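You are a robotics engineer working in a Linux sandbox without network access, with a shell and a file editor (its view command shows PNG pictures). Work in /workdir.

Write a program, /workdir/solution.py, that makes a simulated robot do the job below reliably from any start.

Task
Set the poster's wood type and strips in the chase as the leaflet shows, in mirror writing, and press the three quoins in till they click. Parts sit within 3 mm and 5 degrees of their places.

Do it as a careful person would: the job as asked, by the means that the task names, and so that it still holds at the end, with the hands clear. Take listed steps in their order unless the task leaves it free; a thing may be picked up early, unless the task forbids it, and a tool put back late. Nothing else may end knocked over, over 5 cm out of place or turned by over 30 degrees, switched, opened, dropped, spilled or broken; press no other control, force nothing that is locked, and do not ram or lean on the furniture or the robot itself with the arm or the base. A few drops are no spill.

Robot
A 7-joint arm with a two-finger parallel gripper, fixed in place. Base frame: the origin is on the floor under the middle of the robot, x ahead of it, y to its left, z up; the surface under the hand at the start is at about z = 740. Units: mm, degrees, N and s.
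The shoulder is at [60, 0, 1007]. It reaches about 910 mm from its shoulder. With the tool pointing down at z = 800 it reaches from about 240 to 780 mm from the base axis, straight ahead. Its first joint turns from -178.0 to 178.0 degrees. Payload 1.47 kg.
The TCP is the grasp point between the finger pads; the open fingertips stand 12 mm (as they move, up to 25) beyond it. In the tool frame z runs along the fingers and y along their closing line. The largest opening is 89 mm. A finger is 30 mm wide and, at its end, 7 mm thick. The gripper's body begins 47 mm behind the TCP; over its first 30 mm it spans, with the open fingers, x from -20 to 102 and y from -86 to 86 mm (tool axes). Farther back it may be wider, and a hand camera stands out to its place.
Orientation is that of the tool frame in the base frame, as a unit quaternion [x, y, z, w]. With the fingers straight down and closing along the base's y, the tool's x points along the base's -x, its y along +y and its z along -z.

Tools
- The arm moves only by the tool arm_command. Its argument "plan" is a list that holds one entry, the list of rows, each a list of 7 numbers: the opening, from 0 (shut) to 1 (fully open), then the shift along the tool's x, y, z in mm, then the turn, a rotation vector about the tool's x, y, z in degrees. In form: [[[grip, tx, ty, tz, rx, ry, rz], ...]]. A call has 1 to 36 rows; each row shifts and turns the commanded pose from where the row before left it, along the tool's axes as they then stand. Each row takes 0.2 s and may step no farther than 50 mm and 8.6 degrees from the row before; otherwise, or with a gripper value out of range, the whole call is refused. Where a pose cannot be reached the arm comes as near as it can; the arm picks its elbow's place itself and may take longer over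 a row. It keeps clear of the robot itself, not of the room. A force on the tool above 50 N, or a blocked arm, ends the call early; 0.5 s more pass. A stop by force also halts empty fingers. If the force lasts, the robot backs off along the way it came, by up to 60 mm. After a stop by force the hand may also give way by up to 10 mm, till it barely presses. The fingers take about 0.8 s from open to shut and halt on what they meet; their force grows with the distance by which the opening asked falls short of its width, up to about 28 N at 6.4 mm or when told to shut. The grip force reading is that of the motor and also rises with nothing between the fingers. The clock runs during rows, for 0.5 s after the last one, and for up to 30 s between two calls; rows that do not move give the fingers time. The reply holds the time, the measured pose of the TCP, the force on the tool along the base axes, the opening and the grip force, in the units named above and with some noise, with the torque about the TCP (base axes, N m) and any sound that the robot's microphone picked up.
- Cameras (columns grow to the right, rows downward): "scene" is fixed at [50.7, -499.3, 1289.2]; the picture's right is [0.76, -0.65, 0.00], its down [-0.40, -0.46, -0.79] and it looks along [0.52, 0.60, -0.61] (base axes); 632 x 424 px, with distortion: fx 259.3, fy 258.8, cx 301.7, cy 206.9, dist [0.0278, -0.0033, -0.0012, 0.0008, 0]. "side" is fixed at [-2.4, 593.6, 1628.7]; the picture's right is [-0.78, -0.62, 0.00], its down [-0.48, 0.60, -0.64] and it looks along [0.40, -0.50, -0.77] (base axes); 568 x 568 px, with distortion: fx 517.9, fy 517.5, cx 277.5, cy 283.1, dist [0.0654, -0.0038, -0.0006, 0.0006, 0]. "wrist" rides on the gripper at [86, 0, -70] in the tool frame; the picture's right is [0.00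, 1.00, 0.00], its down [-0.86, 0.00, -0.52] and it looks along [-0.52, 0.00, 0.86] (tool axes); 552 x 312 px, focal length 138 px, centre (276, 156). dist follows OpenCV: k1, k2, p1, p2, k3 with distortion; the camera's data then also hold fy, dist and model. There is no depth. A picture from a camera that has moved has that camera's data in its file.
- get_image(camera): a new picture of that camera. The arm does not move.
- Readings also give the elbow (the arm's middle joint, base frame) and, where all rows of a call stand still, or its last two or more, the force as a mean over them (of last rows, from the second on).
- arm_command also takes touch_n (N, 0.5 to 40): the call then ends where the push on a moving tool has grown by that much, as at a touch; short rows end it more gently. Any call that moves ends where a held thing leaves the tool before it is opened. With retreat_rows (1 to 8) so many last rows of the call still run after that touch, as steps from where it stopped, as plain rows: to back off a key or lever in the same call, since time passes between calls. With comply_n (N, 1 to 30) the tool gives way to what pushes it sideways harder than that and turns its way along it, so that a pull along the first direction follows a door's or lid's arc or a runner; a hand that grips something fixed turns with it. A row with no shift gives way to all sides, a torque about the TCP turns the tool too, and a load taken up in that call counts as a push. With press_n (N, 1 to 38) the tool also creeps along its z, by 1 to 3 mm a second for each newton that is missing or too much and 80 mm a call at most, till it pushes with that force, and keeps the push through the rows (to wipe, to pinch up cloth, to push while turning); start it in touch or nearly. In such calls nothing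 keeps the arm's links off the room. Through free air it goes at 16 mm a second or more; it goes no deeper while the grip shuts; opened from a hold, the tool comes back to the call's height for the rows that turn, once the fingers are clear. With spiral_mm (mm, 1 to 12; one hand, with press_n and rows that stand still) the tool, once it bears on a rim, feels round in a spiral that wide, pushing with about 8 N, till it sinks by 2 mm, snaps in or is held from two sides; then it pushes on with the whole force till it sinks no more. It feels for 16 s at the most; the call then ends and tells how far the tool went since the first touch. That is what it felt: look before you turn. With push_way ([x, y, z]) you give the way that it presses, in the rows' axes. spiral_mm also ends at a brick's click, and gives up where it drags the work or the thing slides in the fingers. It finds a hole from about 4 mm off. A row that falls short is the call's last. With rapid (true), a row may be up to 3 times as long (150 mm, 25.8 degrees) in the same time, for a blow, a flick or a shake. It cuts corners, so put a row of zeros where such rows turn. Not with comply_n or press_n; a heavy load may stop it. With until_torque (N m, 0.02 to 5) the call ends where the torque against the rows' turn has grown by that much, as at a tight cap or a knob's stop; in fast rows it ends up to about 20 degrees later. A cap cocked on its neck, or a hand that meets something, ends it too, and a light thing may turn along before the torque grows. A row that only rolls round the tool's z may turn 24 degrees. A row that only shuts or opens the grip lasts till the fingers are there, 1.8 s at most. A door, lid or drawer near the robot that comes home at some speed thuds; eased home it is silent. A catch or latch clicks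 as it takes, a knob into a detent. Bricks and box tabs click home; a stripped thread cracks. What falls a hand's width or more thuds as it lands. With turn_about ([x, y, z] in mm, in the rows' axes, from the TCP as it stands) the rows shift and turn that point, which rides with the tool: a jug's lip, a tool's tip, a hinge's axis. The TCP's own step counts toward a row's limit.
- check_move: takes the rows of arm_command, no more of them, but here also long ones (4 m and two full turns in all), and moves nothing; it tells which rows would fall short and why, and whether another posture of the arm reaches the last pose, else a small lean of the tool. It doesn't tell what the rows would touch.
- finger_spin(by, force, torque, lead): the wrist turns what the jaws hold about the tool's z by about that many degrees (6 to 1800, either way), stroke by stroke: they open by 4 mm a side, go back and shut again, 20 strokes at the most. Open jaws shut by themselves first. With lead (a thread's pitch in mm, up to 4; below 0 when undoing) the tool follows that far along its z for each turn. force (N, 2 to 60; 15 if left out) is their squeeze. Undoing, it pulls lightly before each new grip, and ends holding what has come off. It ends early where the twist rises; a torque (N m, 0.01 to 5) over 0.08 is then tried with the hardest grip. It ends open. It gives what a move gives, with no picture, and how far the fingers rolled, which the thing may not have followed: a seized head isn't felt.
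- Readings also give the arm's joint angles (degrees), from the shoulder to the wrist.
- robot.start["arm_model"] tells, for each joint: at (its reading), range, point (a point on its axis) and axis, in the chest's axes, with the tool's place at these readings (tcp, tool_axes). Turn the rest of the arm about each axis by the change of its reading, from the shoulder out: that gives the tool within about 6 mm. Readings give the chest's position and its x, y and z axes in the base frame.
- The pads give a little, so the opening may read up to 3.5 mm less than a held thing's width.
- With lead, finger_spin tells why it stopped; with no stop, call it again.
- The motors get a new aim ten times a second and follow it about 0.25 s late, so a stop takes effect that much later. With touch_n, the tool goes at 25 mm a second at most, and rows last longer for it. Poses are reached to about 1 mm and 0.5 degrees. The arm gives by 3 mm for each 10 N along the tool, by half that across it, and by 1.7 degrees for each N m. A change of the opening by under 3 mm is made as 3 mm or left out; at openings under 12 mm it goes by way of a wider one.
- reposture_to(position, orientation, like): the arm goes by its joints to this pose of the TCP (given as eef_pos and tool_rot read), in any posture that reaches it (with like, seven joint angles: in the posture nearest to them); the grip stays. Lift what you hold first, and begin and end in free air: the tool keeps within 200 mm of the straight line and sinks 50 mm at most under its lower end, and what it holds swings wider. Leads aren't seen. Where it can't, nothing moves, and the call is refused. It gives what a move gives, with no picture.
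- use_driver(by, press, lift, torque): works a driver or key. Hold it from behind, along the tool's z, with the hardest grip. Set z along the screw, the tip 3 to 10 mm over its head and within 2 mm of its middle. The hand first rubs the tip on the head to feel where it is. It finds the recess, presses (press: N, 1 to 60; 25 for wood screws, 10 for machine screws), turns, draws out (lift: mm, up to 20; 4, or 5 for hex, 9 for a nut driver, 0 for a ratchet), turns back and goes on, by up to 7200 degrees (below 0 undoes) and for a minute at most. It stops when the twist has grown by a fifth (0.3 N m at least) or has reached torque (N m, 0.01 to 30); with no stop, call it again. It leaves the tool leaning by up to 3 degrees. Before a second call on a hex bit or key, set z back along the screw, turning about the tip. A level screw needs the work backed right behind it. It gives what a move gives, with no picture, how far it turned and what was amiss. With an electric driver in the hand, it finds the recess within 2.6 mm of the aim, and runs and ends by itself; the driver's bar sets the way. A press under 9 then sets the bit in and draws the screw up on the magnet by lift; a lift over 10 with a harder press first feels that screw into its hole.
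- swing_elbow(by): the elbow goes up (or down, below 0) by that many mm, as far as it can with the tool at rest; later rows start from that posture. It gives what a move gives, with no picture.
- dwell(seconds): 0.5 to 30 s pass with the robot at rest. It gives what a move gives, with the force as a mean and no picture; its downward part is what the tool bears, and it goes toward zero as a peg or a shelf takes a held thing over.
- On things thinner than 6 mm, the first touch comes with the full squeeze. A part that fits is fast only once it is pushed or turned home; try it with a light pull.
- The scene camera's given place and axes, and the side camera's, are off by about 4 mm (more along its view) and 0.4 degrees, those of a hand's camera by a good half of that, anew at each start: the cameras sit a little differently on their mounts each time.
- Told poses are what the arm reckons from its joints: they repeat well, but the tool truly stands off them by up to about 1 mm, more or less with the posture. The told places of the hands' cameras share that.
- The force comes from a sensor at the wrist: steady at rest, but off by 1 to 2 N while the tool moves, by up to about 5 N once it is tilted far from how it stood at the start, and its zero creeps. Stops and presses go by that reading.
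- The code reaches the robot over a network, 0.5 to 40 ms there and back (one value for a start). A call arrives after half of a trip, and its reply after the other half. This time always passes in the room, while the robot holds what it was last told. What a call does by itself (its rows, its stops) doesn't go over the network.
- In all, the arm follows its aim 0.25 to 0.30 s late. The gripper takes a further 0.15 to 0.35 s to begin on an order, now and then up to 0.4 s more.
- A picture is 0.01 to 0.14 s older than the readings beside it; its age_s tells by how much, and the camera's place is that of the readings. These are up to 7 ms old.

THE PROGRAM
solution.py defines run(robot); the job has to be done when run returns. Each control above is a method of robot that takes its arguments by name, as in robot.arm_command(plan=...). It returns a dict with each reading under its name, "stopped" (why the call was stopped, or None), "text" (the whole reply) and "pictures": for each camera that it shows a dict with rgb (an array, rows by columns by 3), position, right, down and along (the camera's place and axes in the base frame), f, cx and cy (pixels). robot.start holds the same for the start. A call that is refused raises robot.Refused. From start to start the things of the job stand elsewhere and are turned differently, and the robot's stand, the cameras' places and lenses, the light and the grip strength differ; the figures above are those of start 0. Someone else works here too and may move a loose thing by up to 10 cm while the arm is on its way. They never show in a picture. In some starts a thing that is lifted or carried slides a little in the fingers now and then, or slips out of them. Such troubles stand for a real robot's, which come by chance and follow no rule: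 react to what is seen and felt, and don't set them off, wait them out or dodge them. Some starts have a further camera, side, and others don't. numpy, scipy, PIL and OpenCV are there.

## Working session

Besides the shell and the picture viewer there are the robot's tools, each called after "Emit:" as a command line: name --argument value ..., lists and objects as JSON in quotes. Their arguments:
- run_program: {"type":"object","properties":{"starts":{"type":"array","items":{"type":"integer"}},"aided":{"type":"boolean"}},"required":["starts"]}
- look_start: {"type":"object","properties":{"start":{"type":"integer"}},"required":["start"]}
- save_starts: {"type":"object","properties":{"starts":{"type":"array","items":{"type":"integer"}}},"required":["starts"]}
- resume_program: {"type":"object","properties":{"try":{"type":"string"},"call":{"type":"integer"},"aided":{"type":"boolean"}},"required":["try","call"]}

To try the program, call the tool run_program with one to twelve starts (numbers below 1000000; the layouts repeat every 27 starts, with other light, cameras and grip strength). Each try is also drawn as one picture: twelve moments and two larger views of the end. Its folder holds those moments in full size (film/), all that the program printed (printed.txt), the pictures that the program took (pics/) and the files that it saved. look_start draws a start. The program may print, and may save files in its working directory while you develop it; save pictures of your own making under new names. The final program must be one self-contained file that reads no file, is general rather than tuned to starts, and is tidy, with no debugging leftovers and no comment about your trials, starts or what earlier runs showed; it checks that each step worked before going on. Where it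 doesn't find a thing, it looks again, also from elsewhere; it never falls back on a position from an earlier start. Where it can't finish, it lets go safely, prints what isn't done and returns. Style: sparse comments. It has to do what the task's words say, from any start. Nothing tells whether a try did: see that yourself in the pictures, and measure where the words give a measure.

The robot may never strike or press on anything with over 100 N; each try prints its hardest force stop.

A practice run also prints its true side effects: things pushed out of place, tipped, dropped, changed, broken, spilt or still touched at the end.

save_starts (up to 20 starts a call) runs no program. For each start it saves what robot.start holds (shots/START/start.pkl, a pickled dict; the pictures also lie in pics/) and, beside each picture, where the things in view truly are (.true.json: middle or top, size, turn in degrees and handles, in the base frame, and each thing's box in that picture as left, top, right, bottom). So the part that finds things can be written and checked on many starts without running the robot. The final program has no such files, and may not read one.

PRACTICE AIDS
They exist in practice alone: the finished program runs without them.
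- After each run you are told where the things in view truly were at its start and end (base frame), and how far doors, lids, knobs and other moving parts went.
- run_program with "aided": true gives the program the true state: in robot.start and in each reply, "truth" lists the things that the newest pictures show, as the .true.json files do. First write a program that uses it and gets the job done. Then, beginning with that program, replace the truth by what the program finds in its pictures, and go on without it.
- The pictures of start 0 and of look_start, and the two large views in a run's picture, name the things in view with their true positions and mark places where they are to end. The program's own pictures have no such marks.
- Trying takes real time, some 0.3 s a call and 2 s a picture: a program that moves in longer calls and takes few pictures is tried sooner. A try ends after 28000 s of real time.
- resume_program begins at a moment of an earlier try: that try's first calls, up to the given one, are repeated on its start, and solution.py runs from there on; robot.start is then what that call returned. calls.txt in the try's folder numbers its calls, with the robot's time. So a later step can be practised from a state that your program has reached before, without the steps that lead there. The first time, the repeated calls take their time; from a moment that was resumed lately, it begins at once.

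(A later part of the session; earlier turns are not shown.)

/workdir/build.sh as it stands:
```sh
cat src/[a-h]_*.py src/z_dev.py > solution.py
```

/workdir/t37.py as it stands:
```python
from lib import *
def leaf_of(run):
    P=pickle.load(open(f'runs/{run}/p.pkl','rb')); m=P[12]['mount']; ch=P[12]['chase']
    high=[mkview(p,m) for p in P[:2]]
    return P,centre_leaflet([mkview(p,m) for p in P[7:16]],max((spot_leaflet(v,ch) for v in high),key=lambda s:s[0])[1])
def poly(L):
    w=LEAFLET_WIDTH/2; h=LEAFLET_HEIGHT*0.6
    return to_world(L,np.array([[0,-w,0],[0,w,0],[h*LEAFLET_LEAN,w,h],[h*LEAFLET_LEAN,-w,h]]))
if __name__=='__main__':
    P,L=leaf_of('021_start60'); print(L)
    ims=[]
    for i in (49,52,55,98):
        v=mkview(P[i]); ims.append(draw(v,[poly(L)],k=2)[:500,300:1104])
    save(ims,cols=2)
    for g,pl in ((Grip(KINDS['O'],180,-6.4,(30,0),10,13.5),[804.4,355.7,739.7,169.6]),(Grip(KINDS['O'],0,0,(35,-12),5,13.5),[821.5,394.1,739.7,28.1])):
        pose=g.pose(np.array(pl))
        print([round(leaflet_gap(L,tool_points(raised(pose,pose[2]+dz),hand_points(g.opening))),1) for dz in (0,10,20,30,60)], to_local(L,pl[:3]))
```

Emit:
run_program --starts '[2014,2025,2026,2027,2028,2029,2030,2031,2032,2033,2034,2035]' --aided true

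```text
start 2014: the program ran to its end; ended at 1056 s after 679 calls; force stops 0; side effects: none; picture: runs/039_start2014/film.png
truly, at the start (base frame, mm): poster chase middle [543.0, 55.0, 750.0], turned -165.0 degrees; poster letter o block middle [716.0, 401.0, 752.0], turned 87.0 degrees; poster letter p block middle [468.0, 365.0, 756.0], turned -86.0 degrees; poster letter e block middle [389.0, 282.0, 756.0], turned 86.0 degrees; poster letter n block middle [369.0, 432.0, 756.0], turned -169.0 degrees; hare cut block middle [542.0, 440.0, 756.0], turned -93.0 degrees; poster letter s block middle [442.0, 518.0, 752.0], turned -73.0 degrees; poster letter t block middle [402.0, 361.0, 756.0], turned -167.0 degrees; poster letter u block middle [542.0, 365.0, 756.0], turned -93.0 degrees; poster letter d block middle [545.0, 272.0, 756.0], turned -178.0 degrees; poster letter i block middle [374.0, 505.0, 752.0], turned -82.0 degrees; poster letter o block middle [639.0, 425.0, 756.0], turned 40.0 degrees; long furniture strip middle [650.0, -229.0, 752.0], turned -89.0 degrees; long furniture strip middle [476.0, -230.0, 752.0], turned -89.0 degrees; dark furniture strip middle [602.0, -230.0, 752.0], turned -91.0 degrees; dark furniture strip middle [428.0, -230.0, 752.0], turned -91.0 degrees
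truly, at the end (base frame, mm): poster chase middle [543.0, 55.0, 750.0], turned -165.0 degrees; poster letter o block middle [614.0, 83.0, 757.0], turned 15.0 degrees; poster letter p block middle [530.0, 9.0, 757.0], turned -165.0 degrees; poster letter e block middle [556.0, 16.0, 757.0], turned -165.0 degrees; poster letter n block middle [583.0, 23.0, 757.0], turned -165.0 degrees; hare cut block middle [620.0, 33.0, 757.0], turned -165.0 degrees; poster letter s block middle [486.0, 50.0, 757.0], turned -165.0 degrees; poster letter t block middle [514.0, 57.0, 757.0], turned -165.0 degrees; poster letter u block middle [541.0, 64.0, 757.0], turned -165.0 degrees; poster letter d block middle [570.0, 72.0, 757.0], turned -165.0 degrees; poster letter i block middle [592.0, 77.0, 757.0], turned -165.0 degrees; poster letter o block middle [501.0, 2.0, 757.0], turned 15.0 degrees; long furniture strip middle [571.0, -10.0, 753.0], turned 15.0 degrees; long furniture strip middle [541.0, 106.0, 753.0], turned 14.0 degrees; dark furniture strip middle [469.0, 25.0, 753.0], turned -75.0 degrees; dark furniture strip middle [643.0, 71.0, 753.0], turned -75.0 degrees
The forme is set and the three quoins have clicked.
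15 u v yaw tilt z min [-0.5 -1.3 -0.6  0.   0. ] max [ 1.2  0.3  0.4  0.   0. ]
done 20 clicks 3 cpu 93 {'POSTURE': 3, 'SURVEY': 1, 'LOST': 1, 'SEARCH': 1, 'NUDGE': 3, 'NOISE': 1}

start 2025: the program ran to its end; ended at 1218 s after 831 calls; force stops 0; side effects: none; picture: runs/039_start2025/film.png
truly, at the start (base frame, mm): poster chase middle [433.0, 14.0, 750.0], turned 161.0 degrees; poster letter o block middle [569.0, 279.0, 756.0], turned 48.0 degrees; poster letter p block middle [408.0, 326.0, 756.0], turned -90.0 degrees; poster letter e block middle [403.0, 252.0, 756.0], turned 85.0 degrees; poster letter n block middle [346.0, 429.0, 756.0], turned -35.0 degrees; hare cut block middle [487.0, 396.0, 756.0], turned -96.0 degrees; poster letter s block middle [414.0, 417.0, 756.0], turned 158.0 degrees; poster letter t block middle [338.0, 347.0, 756.0], turned 96.0 degrees; poster letter u block middle [482.0, 321.0, 756.0], turned -97.0 degrees; poster letter d block middle [477.0, 247.0, 756.0], turned -90.0 degrees; poster letter i block middle [329.0, 231.0, 756.0], turned 178.0 degrees; poster letter o block middle [668.0, 294.0, 752.0], turned -7.0 degrees; long furniture strip middle [686.0, -318.0, 748.0], turned 90.0 degrees; long furniture strip middle [419.0, -299.0, 752.0], turned -96.0 degrees; dark furniture strip middle [544.0, -315.0, 752.0], turned -98.0 degrees; dark furniture strip middle [371.0, -293.0, 752.0], turned -98.0 degrees
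truly, at the end (base frame, mm): poster chase middle [434.0, 14.0, 750.0], turned 161.0 degrees; poster letter o block middle [369.0, -7.0, 757.0], turned -19.0 degrees; poster letter p block middle [398.0, -17.0, 757.0], turned 161.0 degrees; poster letter e block middle [423.0, -25.0, 757.0], turned 161.0 degrees; poster letter n block middle [449.0, -34.0, 757.0], turned 161.0 degrees; hare cut block middle [485.0, -47.0, 757.0], turned 161.0 degrees; poster letter s block middle [382.0, 42.0, 757.0], turned 161.0 degrees; poster letter t block middle [410.0, 32.0, 757.0], turned 161.0 degrees; poster letter u block middle [437.0, 23.0, 757.0], turned 161.0 degrees; poster letter d block middle [465.0, 13.0, 757.0], turned 161.0 degrees; poster letter i block middle [486.0, 6.0, 757.0], turned 161.0 degrees; poster letter o block middle [508.0, -1.0, 757.0], turned -19.0 degrees; long furniture strip middle [453.0, 62.0, 756.0], turned 161.0 degrees; long furniture strip middle [420.0, -56.0, 753.0], turned -19.0 degrees; dark furniture strip middle [544.0, -315.0, 752.0], turned -98.0 degrees; dark furniture strip middle [525.0, -27.0, 753.0], turned 71.0 degrees
stopped: the long strip could not be set; not set: long strip; not set: dark strip; not set: short quoin; not set: short quoin; not set: long quoin; not clicked in: short quoin; not clicked in: short quoin; not clicked in: long quoin
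13 u v yaw tilt z min [-0.1 -0.9 -0.2  0.   0. ] max [ 3.   0.4 -0.2  0.   0. ]
done 15 clicks 0 cpu 154 {'POSTURE': 10, 'NUDGE': 3, 'LOST': 15, 'SEARCH': 15, 'SLIP': 1, 'SURVEY': 8, 'FAIL': 1}

start 2026: the program ran to its end; ended at 1007 s after 638 calls; force stops 0; side effects: none; picture: runs/039_start2026/film.png
truly, at the start (base frame, mm): poster chase middle [573.0, 116.0, 750.0], turned 73.0 degrees; poster letter o block middle [786.0, 414.0, 752.0], turned -103.0 degrees; poster letter p block middle [468.0, 405.0, 756.0], turned 104.0 degrees; poster letter e block middle [414.0, 366.0, 756.0], turned 2.0 degrees; poster letter n block middle [398.0, 508.0, 756.0], turned -97.0 degrees; hare cut block middle [545.0, 500.0, 756.0], turned -95.0 degrees; poster letter s block middle [470.0, 528.0, 756.0], turned -165.0 degrees; poster letter t block middle [383.0, 451.0, 756.0], turned -74.0 degrees; poster letter u block middle [562.0, 408.0, 756.0], turned 86.0 degrees; poster letter d block middle [559.0, 353.0, 756.0], turned 22.0 degrees; poster letter i block middle [371.0, 368.0, 756.0], turned 170.0 degrees; poster letter o block middle [645.0, 502.0, 756.0], turned 155.0 degrees; long furniture strip middle [646.0, -202.0, 752.0], turned -81.0 degrees; long furniture strip middle [477.0, -175.0, 752.0], turned -89.0 degrees; dark furniture strip middle [603.0, -175.0, 752.0], turned -91.0 degrees; dark furniture strip middle [429.0, -175.0, 752.0], turned -91.0 degrees
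truly, at the end (base frame, mm): poster chase middle [573.0, 116.0, 750.0], turned 73.0 degrees; poster letter o block middle [560.0, 41.0, 757.0], turned 73.0 degrees; poster letter p block middle [541.0, 151.0, 757.0], turned 73.0 degrees; poster letter e block middle [533.0, 126.0, 757.0], turned 73.0 degrees; poster letter n block middle [525.0, 99.0, 757.0], turned -107.0 degrees; hare cut block middle [514.0, 62.0, 757.0], turned 73.0 degrees; poster letter s block middle [598.0, 167.0, 757.0], turned -107.0 degrees; poster letter t block middle [590.0, 140.0, 757.0], turned 73.0 degrees; poster letter u block middle [582.0, 113.0, 757.0], turned 73.0 degrees; poster letter d block middle [573.0, 84.0, 757.0], turned 73.0 degrees; poster letter i block middle [567.0, 63.0, 757.0], turned -107.0 degrees; poster letter o block middle [550.0, 180.0, 757.0], turned -107.0 degrees; long furniture strip middle [618.0, 91.0, 753.0], turned 73.0 degrees; long furniture strip middle [503.0, 127.0, 753.0], turned 73.0 degrees; dark furniture strip middle [588.0, 195.0, 753.0], turned -17.0 degrees; dark furniture strip middle [535.0, 23.0, 753.0], turned -17.0 degrees
The forme is set and the three quoins have clicked.
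15 u v yaw tilt z min [-0.  -1.8 -0.1  0.   0. ] max [ 1.2  0.3 -0.1  0.   0. ]
done 20 clicks 3 cpu 52 {'POSTURE': 2, 'NUDGE': 2}

start 2027: the program ran to its end; ended at 1062 s after 677 calls; force stops 0; side effects: none; picture: runs/039_start2027/film.png
truly, at the start (base frame, mm): poster chase middle [567.0, 123.0, 750.0], turned 70.0 degrees; poster letter o block middle [761.0, 380.0, 752.0], turned -167.0 degrees; poster letter p block middle [468.0, 415.0, 756.0], turned -86.0 degrees; poster letter e block middle [468.0, 340.0, 756.0], turned 89.0 degrees; poster letter n block middle [394.0, 490.0, 756.0], turned -94.0 degrees; hare cut block middle [534.0, 497.0, 756.0], turned -36.0 degrees; poster letter s block middle [468.0, 490.0, 756.0], turned -88.0 degrees; poster letter t block middle [393.0, 389.0, 756.0], turned 26.0 degrees; poster letter u block middle [542.0, 415.0, 756.0], turned -93.0 degrees; poster letter d block middle [555.0, 328.0, 756.0], turned -119.0 degrees; poster letter i block middle [394.0, 340.0, 756.0], turned -91.0 degrees; poster letter o block middle [620.0, 440.0, 756.0], turned -91.0 degrees; long furniture strip middle [729.0, -256.0, 748.0], turned -68.0 degrees; long furniture strip middle [458.0, -185.0, 752.0], turned -88.0 degrees; dark furniture strip middle [584.0, -183.0, 752.0], turned -90.0 degrees; dark furniture strip middle [410.0, -186.0, 752.0], turned -90.0 degrees
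truly, at the end (base frame, mm): poster chase middle [567.0, 123.0, 750.0], turned 70.0 degrees; poster letter o block middle [550.0, 49.0, 757.0], turned -110.0 degrees; poster letter p block middle [537.0, 160.0, 757.0], turned 70.0 degrees; poster letter e block middle [528.0, 135.0, 757.0], turned 70.0 degrees; poster letter n block middle [518.0, 108.0, 757.0], turned -110.0 degrees; hare cut block middle [505.0, 72.0, 757.0], turned 70.0 degrees; poster letter s block middle [595.0, 172.0, 757.0], turned -110.0 degrees; poster letter t block middle [585.0, 146.0, 757.0], turned 70.0 degrees; poster letter u block middle [576.0, 119.0, 757.0], turned 70.0 degrees; poster letter d block middle [565.0, 91.0, 757.0], turned 70.0 degrees; poster letter i block middle [558.0, 70.0, 757.0], turned -110.0 degrees; poster letter o block middle [547.0, 188.0, 757.0], turned -110.0 degrees; long furniture strip middle [497.0, 137.0, 753.0], turned -110.0 degrees; long furniture strip middle [610.0, 96.0, 753.0], turned 70.0 degrees; dark furniture strip middle [586.0, 201.0, 753.0], turned -20.0 degrees; dark furniture strip middle [523.0, 32.0, 753.0], turned -20.0 degrees
The forme is set and the three quoins have clicked.
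15 u v yaw tilt z min [-0.6 -1.4  0.1  0.   0. ] max [ 1.1  0.2  0.1  0.   0. ]
done 20 clicks 3 cpu 94 {'POSTURE': 3, 'SURVEY': 1, 'NUDGE': 3, 'NEIGHBOUR': 1, 'SHIFTED': 1}

start 2028: the program ran to its end; ended at 1074 s after 674 calls; force stops 0; side effects: none; picture: runs/039_start2028/film.png
truly, at the start (base frame, mm): poster chase middle [512.0, 69.0, 750.0], turned 101.0 degrees; poster letter o block middle [673.0, 341.0, 752.0], turned 32.0 degrees; poster letter p block middle [402.0, 371.0, 756.0], turned -87.0 degrees; poster letter e block middle [400.0, 296.0, 756.0], turned 88.0 degrees; poster letter n block middle [312.0, 421.0, 756.0], turned -177.0 degrees; hare cut block middle [428.0, 444.0, 756.0], turned 169.0 degrees; poster letter s block middle [366.0, 434.0, 756.0], turned 158.0 degrees; poster letter t block middle [328.0, 372.0, 756.0], turned 88.0 degrees; poster letter u block middle [476.0, 369.0, 756.0], turned -94.0 degrees; poster letter d block middle [499.0, 291.0, 756.0], turned 50.0 degrees; poster letter i block middle [306.0, 305.0, 756.0], turned 136.0 degrees; poster letter o block middle [752.0, 325.0, 752.0], turned 134.0 degrees; long furniture strip middle [601.0, -225.0, 752.0], turned -89.0 degrees; long furniture strip middle [427.0, -225.0, 752.0], turned -89.0 degrees; dark furniture strip middle [553.0, -225.0, 752.0], turned -91.0 degrees; dark furniture strip middle [379.0, -225.0, 752.0], turned -91.0 degrees
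truly, at the end (base frame, mm): poster chase middle [512.0, 69.0, 750.0], turned 101.0 degrees; poster letter o block middle [535.0, -4.0, 757.0], turned 101.0 degrees; poster letter p block middle [468.0, 85.0, 757.0], turned 101.0 degrees; poster letter e block middle [472.0, 59.0, 757.0], turned 101.0 degrees; poster letter n block middle [478.0, 32.0, 757.0], turned 101.0 degrees; hare cut block middle [485.0, -6.0, 757.0], turned 101.0 degrees; poster letter s block middle [511.0, 125.0, 757.0], turned -79.0 degrees; poster letter t block middle [516.0, 98.0, 757.0], turned 101.0 degrees; poster letter u block middle [521.0, 70.0, 757.0], turned 101.0 degrees; poster letter d block middle [527.0, 41.0, 757.0], turned 101.0 degrees; poster letter i block middle [531.0, 19.0, 757.0], turned -79.0 degrees; poster letter o block middle [462.0, 115.0, 757.0], turned 101.0 degrees; long furniture strip middle [445.0, 46.0, 753.0], turned -79.0 degrees; long furniture strip middle [562.0, 68.0, 753.0], turned -79.0 degrees; dark furniture strip middle [489.0, 146.0, 753.0], turned 11.0 degrees; dark furniture strip middle [521.0, -31.0, 753.0], turned 11.0 degrees
The forme is set and the three quoins have clicked.
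15 u v yaw tilt z min [-0.3 -2.2  0.2  0.   0. ] max [ 1.2  0.3  0.2  0.   0. ]
done 20 clicks 3 cpu 93 {'POSTURE': 3, 'SURVEY': 1, 'NUDGE': 3, 'SHIFTED': 1}

start 2029: the program ran to its end; ended at 1039 s after 679 calls; force stops 0; side effects: none; picture: runs/039_start2029/film.png
truly, at the start (base frame, mm): poster chase middle [370.0, 408.0, 750.0], turned -35.0 degrees; poster letter o block middle [217.0, 738.0, 756.0], turned -18.0 degrees; poster letter p block middle [144.0, 594.0, 756.0], turned -40.0 degrees; poster letter e block middle [203.0, 528.0, 756.0], turned 1.0 degrees; poster letter n block middle [58.0, 577.0, 756.0], turned -142.0 degrees; hare cut block middle [115.0, 704.0, 756.0], turned 26.0 degrees; poster letter s block middle [64.0, 639.0, 756.0], turned 57.0 degrees; poster letter t block middle [4.0, 601.0, 756.0], turned -57.0 degrees; poster letter u block middle [194.0, 648.0, 756.0], turned -46.0 degrees; poster letter d block middle [235.0, 624.0, 756.0], turned 131.0 degrees; poster letter i block middle [121.0, 464.0, 756.0], turned 51.0 degrees; poster letter o block middle [311.0, 640.0, 756.0], turned -176.0 degrees; long furniture strip middle [802.0, 367.0, 748.0], turned 115.0 degrees; long furniture strip middle [566.0, 159.0, 752.0], turned -48.0 degrees; dark furniture strip middle [661.0, 241.0, 752.0], turned -50.0 degrees; dark furniture strip middle [530.0, 127.0, 752.0], turned -50.0 degrees
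truly, at the end (base frame, mm): poster chase middle [370.0, 408.0, 750.0], turned -35.0 degrees; poster letter o block middle [303.0, 444.0, 757.0], turned -35.0 degrees; poster letter p block middle [413.0, 428.0, 757.0], turned -35.0 degrees; poster letter e block middle [392.0, 443.0, 757.0], turned -35.0 degrees; poster letter n block middle [369.0, 459.0, 757.0], turned -35.0 degrees; hare cut block middle [337.0, 481.0, 757.0], turned -35.0 degrees; poster letter s block middle [411.0, 369.0, 757.0], turned -35.0 degrees; poster letter t block middle [388.0, 385.0, 757.0], turned -35.0 degrees; poster letter u block middle [365.0, 401.0, 757.0], turned -35.0 degrees; poster letter d block middle [340.0, 418.0, 757.0], turned -35.0 degrees; poster letter i block middle [322.0, 431.0, 757.0], turned 145.0 degrees; poster letter o block middle [438.0, 411.0, 757.0], turned 145.0 degrees; long furniture strip middle [334.0, 373.0, 753.0], turned -35.0 degrees; long furniture strip middle [402.0, 472.0, 753.0], turned -35.0 degrees; dark furniture strip middle [294.0, 473.0, 753.0], turned 55.0 degrees; dark furniture strip middle [442.0, 371.0, 753.0], turned 55.0 degrees
The forme is set and the three quoins have clicked.
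15 u v yaw tilt z min [-0.4 -0.7 -0.1  0.   0. ] max [ 1.5  0.6 -0.1  0.   0. ]
done 20 clicks 3 cpu 55 {'POSTURE': 1, 'NUDGE': 6, 'LOST': 1, 'SEARCH': 1, 'DRAWN': 1}

start 2030: the program ran to its end; ended at 1002 s after 653 calls; force stops 0; side effects: none; picture: runs/039_start2030/film.png
truly, at the start (base frame, mm): poster chase middle [542.0, 70.0, 750.0], turned -168.0 degrees; poster letter o block middle [627.0, 302.0, 756.0], turned -15.0 degrees; poster letter p block middle [516.0, 421.0, 756.0], turned -69.0 degrees; poster letter e block middle [489.0, 272.0, 756.0], turned 84.0 degrees; poster letter n block middle [382.0, 418.0, 756.0], turned 167.0 degrees; hare cut block middle [621.0, 455.0, 756.0], turned 122.0 degrees; poster letter s block middle [481.0, 476.0, 756.0], turned 97.0 degrees; poster letter t block middle [387.0, 356.0, 756.0], turned 28.0 degrees; poster letter u block middle [446.0, 425.0, 756.0], turned -118.0 degrees; poster letter d block middle [546.0, 292.0, 756.0], turned -90.0 degrees; poster letter i block middle [389.0, 296.0, 756.0], turned -132.0 degrees; poster letter o block middle [801.0, 298.0, 752.0], turned 37.0 degrees; long furniture strip middle [651.0, -225.0, 752.0], turned -89.0 degrees; long furniture strip middle [476.0, -244.0, 752.0], turned -89.0 degrees; dark furniture strip middle [603.0, -225.0, 752.0], turned -91.0 degrees; dark furniture strip middle [429.0, -225.0, 752.0], turned -91.0 degrees
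truly, at the end (base frame, mm): poster chase middle [542.0, 70.0, 750.0], turned -168.0 degrees; poster letter o block middle [496.0, 19.0, 757.0], turned 12.0 degrees; poster letter p block middle [526.0, 26.0, 757.0], turned -168.0 degrees; poster letter e block middle [552.0, 31.0, 757.0], turned -168.0 degrees; poster letter n block middle [580.0, 37.0, 757.0], turned 12.0 degrees; hare cut block middle [617.0, 45.0, 757.0], turned -168.0 degrees; poster letter s block middle [485.0, 68.0, 757.0], turned 12.0 degrees; poster letter t block middle [513.0, 74.0, 757.0], turned -168.0 degrees; poster letter u block middle [540.0, 80.0, 757.0], turned -168.0 degrees; poster letter d block middle [570.0, 86.0, 757.0], turned -168.0 degrees; poster letter i block middle [591.0, 90.0, 757.0], turned -168.0 degrees; poster letter o block middle [614.0, 95.0, 757.0], turned 12.0 degrees; long furniture strip middle [542.0, 121.0, 753.0], turned 12.0 degrees; long furniture strip middle [566.0, 4.0, 753.0], turned 12.0 degrees; dark furniture strip middle [642.0, 81.0, 753.0], turned -78.0 degrees; dark furniture strip middle [466.0, 45.0, 753.0], turned -78.0 degrees
The forme is set and the three quoins have clicked.
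15 u v yaw tilt z min [-0.3 -1.4  0.4  0.   0. ] max [ 1.1 -0.2  0.4  0.   0. ]
done 20 clicks 3 cpu 53 {'POSTURE': 3, 'NUDGE': 3, 'BUMP': 1}

start 2031: the program ran to its end; ended at 1011 s after 648 calls; force stops 0; side effects: none; picture: runs/039_start2031/film.png
truly, at the start (base frame, mm): poster chase middle [551.0, 113.0, 750.0], turned 164.0 degrees; poster letter o block middle [822.0, 394.0, 752.0], turned 28.0 degrees; poster letter p block middle [569.0, 407.0, 756.0], turned -1.0 degrees; poster letter e block middle [494.0, 367.0, 756.0], turned 115.0 degrees; poster letter n block middle [406.0, 563.0, 752.0], turned -87.0 degrees; hare cut block middle [606.0, 512.0, 756.0], turned 100.0 degrees; poster letter s block middle [506.0, 475.0, 756.0], turned 145.0 degrees; poster letter t block middle [419.0, 397.0, 756.0], turned 158.0 degrees; poster letter u block middle [617.0, 417.0, 756.0], turned 91.0 degrees; poster letter d block middle [421.0, 332.0, 756.0], turned 166.0 degrees; poster letter i block middle [438.0, 460.0, 756.0], turned 77.0 degrees; poster letter o block middle [655.0, 326.0, 756.0], turned -19.0 degrees; long furniture strip middle [860.0, -203.0, 748.0], turned -65.0 degrees; long furniture strip middle [508.0, -215.0, 752.0], turned -98.0 degrees; dark furniture strip middle [633.0, -183.0, 752.0], turned -91.0 degrees; dark furniture strip middle [459.0, -184.0, 752.0], turned -91.0 degrees
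truly, at the end (base frame, mm): poster chase middle [551.0, 113.0, 750.0], turned 164.0 degrees; poster letter o block middle [626.0, 102.0, 757.0], turned 164.0 degrees; poster letter p block middle [516.0, 81.0, 757.0], turned 164.0 degrees; poster letter e block middle [542.0, 74.0, 757.0], turned 164.0 degrees; poster letter n block middle [569.0, 66.0, 757.0], turned 164.0 degrees; hare cut block middle [606.0, 55.0, 757.0], turned 164.0 degrees; poster letter s block middle [499.0, 138.0, 757.0], turned 164.0 degrees; poster letter t block middle [526.0, 130.0, 757.0], turned 164.0 degrees; poster letter u block middle [553.0, 122.0, 757.0], turned 164.0 degrees; poster letter d block middle [582.0, 114.0, 757.0], turned 164.0 degrees; poster letter i block middle [604.0, 108.0, 757.0], turned -16.0 degrees; poster letter o block middle [487.0, 89.0, 757.0], turned -16.0 degrees; long furniture strip middle [574.0, 158.0, 753.0], turned -16.0 degrees; long furniture strip middle [541.0, 43.0, 753.0], turned -16.0 degrees; dark furniture strip middle [645.0, 77.0, 753.0], turned 74.0 degrees; dark furniture strip middle [472.0, 127.0, 753.0], turned 74.0 degrees
The forme is set and the three quoins have clicked.
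15 u v yaw tilt z min [-0.1 -1.9  0.1  0.   0. ] max [ 1.7 -0.1  0.1  0.   0. ]
done 20 clicks 3 cpu 55 {'NUDGE': 2, 'POSTURE': 1}

start 2032: the program ran to its end; ended at 921 s after 610 calls; force stops 0; side effects: none; picture: runs/039_start2032/film.png
truly, at the start (base frame, mm): poster chase middle [544.0, 15.0, 750.0], turned -167.0 degrees; poster letter o block middle [636.0, 362.0, 756.0], turned 121.0 degrees; poster letter p block middle [478.0, 326.0, 756.0], turned -87.0 degrees; poster letter e block middle [488.0, 255.0, 756.0], turned 12.0 degrees; poster letter n block middle [387.0, 410.0, 756.0], turned 42.0 degrees; hare cut block middle [553.0, 400.0, 756.0], turned -93.0 degrees; poster letter s block middle [452.0, 414.0, 756.0], turned -106.0 degrees; poster letter t block middle [384.0, 337.0, 756.0], turned -9.0 degrees; poster letter u block middle [552.0, 325.0, 756.0], turned -93.0 degrees; poster letter d block middle [556.0, 271.0, 756.0], turned -85.0 degrees; poster letter i block middle [384.0, 256.0, 756.0], turned -77.0 degrees; poster letter o block middle [644.0, 253.0, 756.0], turned -167.0 degrees; long furniture strip middle [651.0, -275.0, 752.0], turned -89.0 degrees; long furniture strip middle [477.0, -275.0, 752.0], turned -89.0 degrees; dark furniture strip middle [603.0, -275.0, 752.0], turned -91.0 degrees; dark furniture strip middle [429.0, -275.0, 752.0], turned -91.0 degrees
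truly, at the end (base frame, mm): poster chase middle [544.0, 15.0, 750.0], turned -167.0 degrees; poster letter o block middle [500.0, -37.0, 757.0], turned 13.0 degrees; poster letter p block middle [530.0, -30.0, 757.0], turned -167.0 degrees; poster letter e block middle [555.0, -24.0, 757.0], turned -167.0 degrees; poster letter n block middle [583.0, -18.0, 757.0], turned 13.0 degrees; hare cut block middle [620.0, -9.0, 757.0], turned -167.0 degrees; poster letter s block middle [487.0, 11.0, 757.0], turned -167.0 degrees; poster letter t block middle [515.0, 18.0, 757.0], turned -167.0 degrees; poster letter u block middle [542.0, 24.0, 757.0], turned -167.0 degrees; poster letter d block middle [571.0, 31.0, 757.0], turned -167.0 degrees; poster letter i block middle [593.0, 36.0, 757.0], turned -167.0 degrees; poster letter o block middle [615.0, 41.0, 757.0], turned -167.0 degrees; long furniture strip middle [543.0, 66.0, 753.0], turned 13.0 degrees; long furniture strip middle [570.0, -51.0, 753.0], turned 13.0 degrees; dark furniture strip middle [643.0, 29.0, 753.0], turned -77.0 degrees; dark furniture strip middle [469.0, -12.0, 753.0], turned -77.0 degrees
The forme is set and the three quoins have clicked.
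15 u v yaw tilt z min [-0.3 -1.4 -0.2  0.   0. ] max [ 1.2  0.2 -0.2  0.   0. ]
done 20 clicks 3 cpu 50 {'NUDGE': 2}

start 2033: the program ran to its end; ended at 1295 s after 806 calls; force stops 0; side effects: none; picture: runs/039_start2033/film.png
truly, at the start (base frame, mm): poster chase middle [479.0, 89.0, 750.0], turned -92.0 degrees; poster letter o block middle [582.0, 264.0, 756.0], turned 176.0 degrees; poster letter p block middle [582.0, 463.0, 756.0], turned -137.0 degrees; poster letter e block middle [390.0, 321.0, 756.0], turned -87.0 degrees; poster letter n block middle [320.0, 438.0, 756.0], turned -166.0 degrees; hare cut block middle [492.0, 440.0, 756.0], turned -93.0 degrees; poster letter s block middle [418.0, 440.0, 756.0], turned -88.0 degrees; poster letter t block middle [388.0, 373.0, 756.0], turned 44.0 degrees; poster letter u block middle [492.0, 365.0, 756.0], turned -93.0 degrees; poster letter d block middle [513.0, 305.0, 756.0], turned 145.0 degrees; poster letter i block middle [317.0, 277.0, 756.0], turned -96.0 degrees; poster letter o block middle [719.0, 367.0, 752.0], turned 86.0 degrees; long furniture strip middle [602.0, -242.0, 752.0], turned -89.0 degrees; long furniture strip middle [428.0, -242.0, 752.0], turned -89.0 degrees; dark furniture strip middle [554.0, -242.0, 752.0], turned -91.0 degrees; dark furniture strip middle [380.0, -242.0, 752.0], turned -91.0 degrees
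truly, at the end (base frame, mm): poster chase middle [479.0, 89.0, 750.0], turned -92.0 degrees; poster letter o block middle [517.0, 34.0, 757.0], turned -92.0 degrees; poster letter p block middle [519.0, 64.0, 757.0], turned -92.0 degrees; poster letter e block middle [520.0, 90.0, 757.0], turned -92.0 degrees; poster letter n block middle [521.0, 118.0, 757.0], turned -92.0 degrees; hare cut block middle [523.0, 156.0, 757.0], turned -92.0 degrees; poster letter s block middle [467.0, 34.0, 757.0], turned -92.0 degrees; poster letter t block middle [468.0, 62.0, 757.0], turned -92.0 degrees; poster letter u block middle [470.0, 90.0, 757.0], turned -92.0 degrees; poster letter d block middle [471.0, 120.0, 757.0], turned -92.0 degrees; poster letter i block middle [472.0, 142.0, 757.0], turned -92.0 degrees; poster letter o block middle [473.0, 165.0, 757.0], turned 88.0 degrees; long furniture strip middle [430.0, 102.0, 753.0], turned 88.0 degrees; long furniture strip middle [550.0, 97.0, 753.0], turned 88.0 degrees; dark furniture strip middle [493.0, 189.0, 753.0], turned -2.0 degrees; dark furniture strip middle [486.0, 8.0, 756.0], turned -2.0 degrees
not clicked in: long quoin
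15 u v yaw tilt z min [-1.1 -1.   0.6  0.   0. ] max [  1.9   0.3   0.6  19.    1. ]
done 20 clicks 2 cpu 95 {'POSTURE': 2, 'SURVEY': 1, 'NUDGE': 11, 'RETRY': 15, 'UNSEEN': 4}

start 2034: the program ran to its end; ended at 923 s after 621 calls; force stops 0; side effects: none; picture: runs/039_start2034/film.png
truly, at the start (base frame, mm): poster chase middle [491.0, 20.0, 750.0], turned -27.0 degrees; poster letter o block middle [598.0, 391.0, 756.0], turned 169.0 degrees; poster letter p block middle [423.0, 325.0, 756.0], turned -92.0 degrees; poster letter e block middle [373.0, 227.0, 756.0], turned 173.0 degrees; poster letter n block middle [357.0, 407.0, 756.0], turned -100.0 degrees; hare cut block middle [505.0, 391.0, 756.0], turned -99.0 degrees; poster letter s block middle [431.0, 399.0, 756.0], turned -94.0 degrees; poster letter t block middle [321.0, 302.0, 756.0], turned 97.0 degrees; poster letter u block middle [492.0, 292.0, 756.0], turned -15.0 degrees; poster letter d block middle [511.0, 217.0, 756.0], turned -38.0 degrees; poster letter i block middle [299.0, 250.0, 756.0], turned -3.0 degrees; poster letter o block middle [590.0, 282.0, 756.0], turned 137.0 degrees; long furniture strip middle [602.0, -276.0, 752.0], turned -84.0 degrees; long furniture strip middle [429.0, -292.0, 752.0], turned -84.0 degrees; dark furniture strip middle [554.0, -280.0, 752.0], turned -86.0 degrees; dark furniture strip middle [381.0, -297.0, 752.0], turned -86.0 degrees
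truly, at the end (base frame, mm): poster chase middle [491.0, 21.0, 750.0], turned -27.0 degrees; poster letter o block middle [419.0, 46.0, 757.0], turned 153.0 degrees; poster letter p block middle [531.0, 46.0, 757.0], turned -27.0 degrees; poster letter e block middle [507.0, 58.0, 757.0], turned -27.0 degrees; poster letter n block middle [482.0, 71.0, 757.0], turned 153.0 degrees; hare cut block middle [447.0, 88.0, 757.0], turned -27.0 degrees; poster letter s block middle [537.0, -13.0, 757.0], turned 153.0 degrees; poster letter t block middle [512.0, 0.0, 757.0], turned -27.0 degrees; poster letter u block middle [486.0, 12.0, 757.0], turned -27.0 degrees; poster letter d block middle [459.0, 26.0, 757.0], turned -27.0 degrees; poster letter i block middle [439.0, 36.0, 757.0], turned -27.0 degrees; poster letter o block middle [558.0, 33.0, 757.0], turned 153.0 degrees; long furniture strip middle [513.0, 88.0, 753.0], turned -27.0 degrees; long furniture strip middle [459.0, -19.0, 753.0], turned -27.0 degrees; dark furniture strip middle [406.0, 74.0, 753.0], turned 63.0 degrees; dark furniture strip middle [566.0, -7.0, 753.0], turned 63.0 degrees
The forme is set and the three quoins have clicked.
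15 u v yaw tilt z min [-0.4 -2.  -0.5  0.   0. ] max [ 1.1 -0.2 -0.5  0.   0. ]
done 20 clicks 3 cpu 50 {'POSTURE': 2, 'NUDGE': 3}

start 2035: the program ran to its end; ended at 974 s after 641 calls; force stops 0; side effects: none; picture: runs/039_start2035/film.png
truly, at the start (base frame, mm): poster chase middle [488.0, 39.0, 750.0], turned -176.0 degrees; poster letter o block middle [604.0, 259.0, 756.0], turned -180.0 degrees; poster letter p block middle [463.0, 342.0, 756.0], turned -80.0 degrees; poster letter e block middle [471.0, 268.0, 756.0], turned 95.0 degrees; poster letter n block middle [395.0, 421.0, 756.0], turned 22.0 degrees; hare cut block middle [542.0, 448.0, 756.0], turned -153.0 degrees; poster letter s block middle [455.0, 417.0, 756.0], turned -82.0 degrees; poster letter t block middle [362.0, 352.0, 756.0], turned -27.0 degrees; poster letter u block middle [545.0, 334.0, 756.0], turned 155.0 degrees; poster letter d block middle [545.0, 276.0, 756.0], turned -80.0 degrees; poster letter i block middle [398.0, 260.0, 756.0], turned -85.0 degrees; poster letter o block middle [632.0, 387.0, 756.0], turned -25.0 degrees; long furniture strip middle [762.0, -276.0, 748.0], turned -101.0 degrees; long furniture strip middle [455.0, -226.0, 752.0], turned -91.0 degrees; dark furniture strip middle [581.0, -230.0, 752.0], turned -93.0 degrees; dark furniture strip middle [410.0, -268.0, 752.0], turned 89.0 degrees
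truly, at the end (base frame, mm): poster chase middle [489.0, 39.0, 750.0], turned -176.0 degrees; poster letter o block middle [563.0, 53.0, 757.0], turned -176.0 degrees; poster letter p block middle [468.0, -4.0, 757.0], turned -176.0 degrees; poster letter e block middle [494.0, -2.0, 757.0], turned -176.0 degrees; poster letter n block middle [522.0, 0.0, 757.0], turned 4.0 degrees; hare cut block middle [560.0, 3.0, 757.0], turned -176.0 degrees; poster letter s block middle [432.0, 44.0, 757.0], turned -176.0 degrees; poster letter t block middle [460.0, 46.0, 757.0], turned -176.0 degrees; poster letter u block middle [488.0, 48.0, 757.0], turned -176.0 degrees; poster letter d block middle [518.0, 50.0, 757.0], turned -176.0 degrees; poster letter i block middle [540.0, 52.0, 757.0], turned -176.0 degrees; poster letter o block middle [437.0, -6.0, 757.0], turned 4.0 degrees; long furniture strip middle [495.0, 89.0, 753.0], turned -176.0 degrees; long furniture strip middle [504.0, -31.0, 753.0], turned 4.0 degrees; dark furniture strip middle [589.0, 36.0, 753.0], turned -86.0 degrees; dark furniture strip middle [410.0, 23.0, 753.0], turned 94.0 degrees
The forme is set and the three quoins have clicked.
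15 u v yaw tilt z min [-0.1 -0.8 -0.3  0.   0. ] max [ 1.3  0.7 -0.3  0.   0. ]
done 20 clicks 3 cpu 51 {'POSTURE': 2, 'NUDGE': 4}
```

```bash
cd /workdir
awk '/\] rule /{n++} n>=1' runs/039_start2033/log.txt | grep -v truth | cut -c1-150 | head -130; echo;  awk '/\] rule /{n++} n>=1' runs/039_start2025/log.txt | cut -c1-150 | head -32
```

```text
[89|468] rule [ 472.4 -242.   743.8   88.9]
[91|472]   seen rule [ 472.2 -242.2  743.8   90. ] 0.88 1.00 [-0.3 -0.2  0.   1.1]
[91|475]   grip 180 0.00 (0, 0) 10 13.50 w 10.00 [-0.3  0.1 -1.6 -0.2 -0.1  0.1]
[92|478]   hand [ 0.1  0.3] 0.00 1.00 10.00
[92|480]   stage 0.00 10.00
[92|490]   feel [-0.5 -0.7  0.2  1.3] 2
[93|494]   set rule [20.9 -1.9 -0.1] 1.00
[93|495]   NUDGE 180
[93|499]   feel [-2.2 -1.  -0.1  0.5] 1
[94|502]   set rule [ 3.  -1.4  0.2] 1.00
[94|502] long strip [ 601.9 -240.8  743.8   91.1]
[96|506]   seen long strip [ 602.  -241.5  743.8   91. ] 0.93 1.00 [ 0.1 -0.7  0.  -0.1]
[96|509]   grip 180 0.00 (0, 0) 10 13.50 w 16.60 [-0.3  0.  -1.1 -0.  -0.   0. ]
[97|512]   hand [-0.8  0.3] -0.10 1.00 16.60
[97|514]   stage 0.00 16.60
[97|520]   feel [-1.1 -0.7 -0.1  0.6] 1
[97|524]   feel [-1.2 -1.2 -0.5  1.5] 2
[98|528]   set long strip [ 1.6 -2.2 -0.3] 1.00
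[98|528] dark strip [ 381.2 -242.1  743.8   89.3]
[100|532]   seen dark strip [ 380.4 -241.9  743.8   89.2] 0.94 0.98 [-0.8  0.2  0.  -0.1]
[100|535]   grip 180 0.00 (0, 0) 10 13.50 w 16.60 [-0.7  0.2 -1.8 -0.1 -0.2 -0. ]
[101|538]   hand [-2.9 -0.2] 0.50 0.55 16.60
[101|540]   stage 0.00 16.60
[101|547]   feel [-0.8 -0.8 -0.2  1.3] 2
[101|550]   feel [-3.6  2.   2.   0.6] 1
[102|554]   set dark strip [ 5.7 -5.8 -0.2] 0.94
[102|555]   NUDGE 90
[102|560]   feel [-3.8 -0.5  0.1  1.5] 2
[103|563]   set dark strip [ 5.  -3.6  0. ] 0.94
[103|564]   NUDGE 180
[103|568]   feel [-7.8  0.   0.3  1.6] 2
[104|571]   set dark strip [ 4.8 -3.5  0.2] 0.94
[104|572]   NUDGE 180
[104|576]   feel [-7.8 -0.2  0.6  1.4] 2
[105|580]   set dark strip [ 4.9 -4.6  0.2] 0.94
[105|581]   NUDGE 90
[105|586]   feel [-2.  -0.3 -0.   1.6] 2
[106|589]   set dark strip [ 5.  -4.3  0.2] 0.92
[106|590]   NUDGE 180
[106|594]   feel [-7.8  0.3  0.4  1.8] 2
[107|597]   set dark strip [ 4.9 -4.3  0.1] 0.92
[107|597] short quoin [ 329.8 -235.9  743.8   90. ]
[109|601]   seen short quoin [ 328.9 -236.4  743.8   89.9] 0.94 1.00 [-0.9 -0.5  0.  -0.1]
[109|601]   seen long quoin [ 328.9 -243.5  743.8   90. ] 0.80 0.81 [-0.9 -7.6  0.  -0. ]
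[109|604]   grip 180 0.00 (0, 0) 10 13.50 w 19.60 [-0.3 -0.5 -0.3  0.1 -0.   0.2]
[110|607]   hand [-1.8 -0.1] 0.40 0.42 19.60
[110|609]   quoin 0 17.20 [ 0.3  0.2 -0.5]
[111|613]   set short quoin [ 0.8 -0.1 -0.5] 1.00
[111|613] short quoin [315.8 -53.  743.8  57.3]
[113|617]   seen short quoin [313.2 -51.3 739.8  60.3] 0.91 1.00 [-2.6  1.7 -4.   3. ]
[113|617]   seen long quoin [316.6 -45.3 739.8  60.2] 0.80 0.79 [ 0.9  7.7 -4.   2.9]
[113|620]   grip 0 0.00 (0, 0) 10 13.50 w 19.60 [ 0.  -0.4 -0.8  0.2 -0.1 -0.1]
[114|623]   hand [-0.9  0. ] -0.10 0.42 19.60
[114|625]   quoin 0 17.20 [ 0.   0.1 -0.3]
[115|629]   set short quoin [ 0.9 -0.3  0. ] 1.00
[115|629] long quoin [ 329.6 -313.4  743.8   86.9]
[117|633]   seen long quoin [ 329.2 -314.6  743.8   90.1] 0.94 1.00 [-0.4 -1.2  0.   3.2]
[117|636]   grip 180 0.00 (0, 0) 10 13.50 w 19.60 [-0.1 -0.4 -0.5 -0.1 -0.   0. ]
[118|639]   hand [-1.  0.] -1.30 0.42 19.60
[118|641]   quoin 0 21.47 [ 0.3  0.6  0.8]
[118|641]   RETRY
[118|644]   quoin 1.30 21.40 [ 0.1  0.   0.5]
[118|644]   RETRY
[118|647]   quoin -1.30 21.40 [-0.3 -0.4  0.5]
[118|647]   RETRY
[118|650]   quoin 2.50 23.00 [-0.3  0.3  0.2]
[118|650]   RETRY
[118|653]   quoin -2.50 21.17 [ 0.2 -0.5  0.6]
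[118|653]   RETRY
[119|656]   rest [ 323.1   89.5  743.8   90. ] 0.05
[119|659]   down [ 0.   0.  -4.4  0.   0.   0. ]
[119|661] long quoin [ 323.1   89.5  743.8   90. ]
[121|665]   seen long quoin [ 323.    90.4  739.8   89.9] 0.91 1.00 [-0.1  0.9 -4.  -0.1]
[121|668]   grip 0 0.00 (0, 0) 10 13.50 w 19.60 [-0.1 -0.5 -0.  -0.1 -0.1 -0.1]
[122|671]   hand [-0.2  0. ] -0.00 0.50 19.60
[122|673]   quoin 0 21.09 [ 0.  -0.1 -0.4]
[122|673]   RETRY
[122|676]   quoin 1.30 21.47 [ 0.  -0.1 -0.1]
[122|676]   RETRY
[122|679]   quoin -1.30 21.28 [ 0.  -0.1  0.6]
[122|679]   RETRY
[122|682]   quoin 2.50 23.49 [-0.1  0.2 -0.4]
[122|682]   RETRY
[122|685]   quoin -2.50 21.47 [-0.1 -0.9  0.4]
[122|685]   RETRY
[123|688]   rest [ 323.2  125.6  743.8   90. ] 0.05
[123|691]   down [ 0.   0.  -4.2  0.   0.   0. ]
[123|693] long quoin [ 323.2  125.6  743.8   90. ]
[125|697]   seen long quoin [ 323.8  125.5  739.8   89.7] 0.91 1.00 [ 0.6 -0.2 -4.  -0.3]
[125|700]   grip 0 0.00 (0, 0) 10 13.50 w 19.60 [-0.2 -0.2 -0.   0.2  0.  -0.2]
[126|703]   hand [-0.6 -0. ] 1.20 0.42 19.60
[126|705]   quoin 0 21.40 [ 0.   0.2  0.5]
[126|705]   RETRY
[126|708]   quoin 1.30 21.28 [-0.1  0.1  0.4]
[126|708]   RETRY
[126|711]   quoin -1.30 21.40 [-0.1 -0.5  0.9]
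[126|711]   RETRY
[126|714]   quoin 2.50 23.49 [ 0.   0.2  0.4]
[126|714]   RETRY
[126|717]   quoin -2.50 22.20 [-0.3 -2.7  0.2]
[126|717]   RETRY
[127|720]   rest [ 323.2   89.4  743.8   90. ] 0.05
[127|723]   down [ 0.   0.  -3.9  0.   0.   0. ]
[127|725] long quoin [ 323.2   89.4  743.8   90. ]
[129|729]   seen long quoin [ 323.8   90.   739.8   89.6] 0.90 1.00 [ 0.6  0.6 -4.  -0.4]
[129|732]   grip 0 0.00 (0, 0) 10 13.50 w 19.60 [ 0.2  0.4 -0.  -0.1 -0.1 -0.1]
[130|735]   hand [-1.2  0. ] -0.90 0.42 19.60
[130|737]   quoin 0 20.90 [-0.1  0.2  1. ]
[131|741]   set long quoin [-0.7  0.  -0.2] 0.43
[131|741]   UNSEEN
[132|743]   set long quoin [-3.  -0.   0.2] 0.76
[133|745]   set short quoin [ 1.4 -0.1 -0.6] 1.00
[133|755]   heard snap
[133|755]   press 1.27 True [-5.3 -1.1 28.5] [ -4.4  -2.1 -10.7   0.    0.    0. ]
[134|758]   set short quoin [ 0.8 -0.2  0.4] 1.00
[134|765]   heard snap
[134|765]   press 1.35 True [-3.9 -0.4 17.1] [-1.6 -0.9 -6.2  0.   0.   0. ]
[135|768]   set long quoin [-0.5 -0.   0.3] 0.43
[135|768]   UNSEEN
[136|770]   set long quoin [-2.9  0.  -0.1] 0.76
[136|772]   press 9.65 False [ 0.3 -0.1  0.2] [-0.   0.   9.6 -0.   0.   0. ]
[136|774]   NUDGE 270
[137|778]   set long quoin [-0.6 -0.   0.1] 0.43
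[137|778]   UNSEEN
[138|780]   set long quoin [-2.7 -0.   0.1] 0.76
[138|782]   press 9.66 False [ 0.  -0.1  0.4] [ 0.1  0.   9.7  0.   0.  -0. ]
[138|784]   NUDGE 90
[139|788]   set long quoin [-0.6  0.  -0.1] 0.43
[139|788]   UNSEEN
[140|790]   set long quoin [-2.7 -0.   0.1] 0.76

[75|439] rule [ 462.6 -304.3  743.4   82.2]
[77|443]   seen rule [ 462.3 -304.9  743.4   83. ] 0.91 1.00 [-0.4 -0.6  0.   0.7]
[77|446]   grip 180 0.00 (0, 0) 10 13.50 w 10.10 [-0.5  0.1 -1.1 -0.1 -0.2 -0. ]
[78|449]   hand [-0.4  0.2] -0.20 0.98 10.10
[78|451]   stage 0.00 10.10
[78|461]   feel [-0.8 -0.6  0.3  0.9] 2
[79|465]   set rule [19.3 -1.3  0. ] 1.00
[79|466]   NUDGE 180
[79|471]   feel [ 0.3 -0.7  0.1  1.1] 2
[80|474]   set rule [ 3.  -1.7  0.1] 1.00
[80|474] long strip [ 684.7 -318.5  743.4   91.1]
[82|478]   seen long strip [ 685.6 -318.5  739.4   90.1] 0.91 0.50 [ 0.8 -0.1 -4.  -1. ]
[82|478]   z dark strip 23.70 0 0.49
[82|478]   seen dark strip [ 687.3 -309.1  739.4   89.8] 0.61 0.47 [ 2.5  9.3 -4.  -1.3]
[82|478]   LOST long strip
[83|481]   SEARCH 1 [(array([ 675.7, -399.3,  743.4,   88.9]), np.float64(0.94))]
[83|481] long strip [ 675.7 -399.3  743.4   88.9]
[85|485]   seen long strip [ 676.4 -401.8  739.4   89.6] 0.90 1.00 [ 0.8 -2.5 -4.   0.8]
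[85|485]   z dark strip 19.30 0 0.91
[85|485]   seen dark strip [ 678.2 -384.6  739.4   90. ] 0.71 0.94 [ 2.5 14.7 -4.   1.1]
[85|485]   rest [601.6 -58.2 743.4 255. ] 0.07
[85|488]   grip 0 32.40 (-5, 0) 10 13.36 w 17.30 [-0.   0.  -1.   0.1  0.1 -0. ]
[85|492]   down [ 0.   0.  -4.7  0.   0.   0. ]
[85|494] long strip [601.6 -58.2 743.4 255. ]
[87|498]   seen long strip [601.3 -57.9 739.4  75. ] 0.94 1.00 [  -0.3    0.3   -4.  -180. ]
[87|498]   seen dark strip [606.2 -45.3 739.4  75.3] 0.70 0.95 [   4.7   12.9   -4.  -179.7]
[87|501]   grip 180 0.00 (0, 0) 10 13.50 w 16.80 [-0.3  0.2 -0.7  0.2 -0.1 -0.1]
[88|504]   hand [ 0.   0.2] 0.00 1.00 16.80
[88|506]   stage 0.00 16.80
[88|510]   SLIP 0.00 [455.9  70.3 790.2 -18.8   0.    0. ]
[88|510]   LOST long strip
[89|513]   SEARCH 1 [(array([ 452.3,   60.4,  743.4,  160. ]), np.float64(0.83))]
```

```bash
cd /workdir && cat resume.py; cat x_stop.py x_probe.py; grep -n -E "^ *(55[3-5]|59[5-9]|51[0-3])\b" runs/039_start2033/calls.txt | head -12 | cut -c1-150; sed -n '/\[88|510\]/,+30p' runs/039_start2025/log.txt | cut -c1-150
```

```text
# usage: resume.py run pic done -> solution.py that skips calibration (state from that run)
import sys,pickle,subprocess,re
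from t37 import *
run,pic,done=sys.argv[1],int(sys.argv[2]),int(sys.argv[3])
P,L=leaf_of(run); off=[l for l in open(f'runs/{run}/log.txt') if ' chase [' in l][0].split('offset')[1].strip(' []\n').split()
subprocess.run(['sh','build.sh'])
open('solution.py','a').write(f'''
def calibrate(self):
    self.chase, self.mount, self.leaflet = np.array({P[pic]['chase'].tolist()}), np.array({P[pic]['mount'].tolist()}), np.array({L.tolist()})
    self.table, self.done, self.camera_offsets = self.chase[2] - 21, {done}, [np.array({[float(o) for o in off]})] * 20
Bench.calibrate = calibrate
''' + (open(sys.argv[4]).read() if len(sys.argv)>4 else ''))
def work(self):
    self.calibrate(); self.survey()
    frame = to_world(self.chase, np.c_[rectangle(*CHASE_SIZE), np.zeros(4)])
    self.area = Delaunay([part.place[:2] for part in self.loose] + list(frame[:, :2]))
    self.fill(self.slots[self.done]); self.done += 1
    return ["stop"]
Job.work = work
Job.undone = lambda self: []
def run(robot):
    arm = Arm(robot); chase = np.array([494.,172,761,68])
    def show(tag):
        m = arm.measured(); f = arm.force
        print(tag, to_local(chase, m[:3]) - [0,0,finger_length(arm.width)-16], np.round(wrap(m[3]-chase[3]),1), m[4:], "F", to_local([0,0,0,chase[3]], f), arm.width, (arm.reading["stopped"] or "")[:20])
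    arm.opening = 0
    show("start")
    arm.set_opening(15, 1); show("open")
    arm.move(arm.pose); show("low")
    arm.move(raised(arm.pose, arm.pose[2] + 3)); show("up")
    way = np.r_[unit(chase[3]),0,0,0,0]
    for i in range(12):
        arm.move(arm.pose + 4.0*way); show(i)
    robot.get_image(camera="wrist")
510:510 836.2 s arm_command
511:511 842.2 s arm_command
512:512 842.2 s get_image
513:513 843.0 s arm_command
553:553 902.1 s arm_command
554:554 902.1 s get_image
555:555 905.5 s arm_command
595:595 960.1 s arm_command
596:596 961.4 s arm_command
597:597 961.4 s get_image
598:598 964.6 s arm_command
599:599 964.6 s get_image
[88|510]   SLIP 0.00 [455.9  70.3 790.2 -18.8   0.    0. ]
[88|510]   LOST long strip
[89|513]   SEARCH 1 [(array([ 452.3,   60.4,  743.4,  160. ]), np.float64(0.83))]
[89|513] long strip [ 452.3   60.4  743.4  160. ]
[91|517]   z long strip 2.90 5 0.52
[91|517]   seen long strip [ 453.8   63.   744.4  161.3] 0.79 0.49 [ 1.5  2.6  1.   1.3]
[91|517]   LOST long strip
[94|524]   SEARCH 3 [(array([ 454.2,   57.4,  765.4,  160. ]), np.float64(0.77))]
[107|550] SURVEY 13 missing [] long strip:0.77
[107|550] long strip [ 454.2   57.4  765.4  160. ]
[109|554]   z long strip 20.80 5 0.65
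[109|554]   seen long strip [ 470.5   55.1  765.2  161.1] 0.71 0.65 [16.3 -2.3 -0.2  1.1]
[109|554]   LOST long strip
[112|561]   SEARCH 3 [(array([424.8, -47.9, 765.4, 162.2]), np.float64(0.74))]
[112|561] long strip [424.8 -47.9 765.4 162.2]
[114|565]   z long strip 14.00 5 0.67
[114|565]   seen long strip [434.  -59.9 744.4 161.1] 0.72 0.60 [  9.2 -12.  -21.   -1.1]
[114|565]   LOST long strip
[117|572]   SEARCH 3 []
[118|576]   POSTURE [83.7, 4.2, -111.0, 125.1, 4.4, 56.3, -3.2] [-20.6, -1.5, -5.7, 125.1, -0.5, 56.2, 0.4] [-0.5  0.3 -0.4  0.1  0.  -0.3]
[126|592] SURVEY 9 missing ['long strip']
[135|612]   POSTURE [28.9, -14.7, -83.3, 124.3, -17.2, 58.6, 13.3] [-51.5, -1.3, -6.8, 124.8, -0.1, 56.6, 0.0] [-0.3  0.2  0.1 -0.  -0.1  0.1]
[139|620] SURVEY 13 missing [] long strip:0.59
[139|620] long strip [ 498.2  588.2  743.4   88.9]
[141|624]   LOST long strip
[143|629]   SEARCH 2 [(array([ 582.2,  730.7,  743.4,    0. ]), np.float64(0.6))]
[150|645]   POSTURE [55.0, -41.8, -81.9, 121.7, -44.0, 71.9, 33.2] [-34.9, -1.2, -5.7, 124.5, -0.2, 56.8, 0.3] [ 0.3 -0.6  1.  -0.2 -0.2 -0.1]
[152|649] SURVEY 9 missing [] long strip:0.60
[152|649] long strip [ 582.2  730.7  743.4    0. ]
[154|653]   z long strip 6.00 0 0.51
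[154|653]   seen long strip [ 565.1  732.3  739.4    0.1] 0.61 0.46 [-17.    1.7  -4.    0.1]
```

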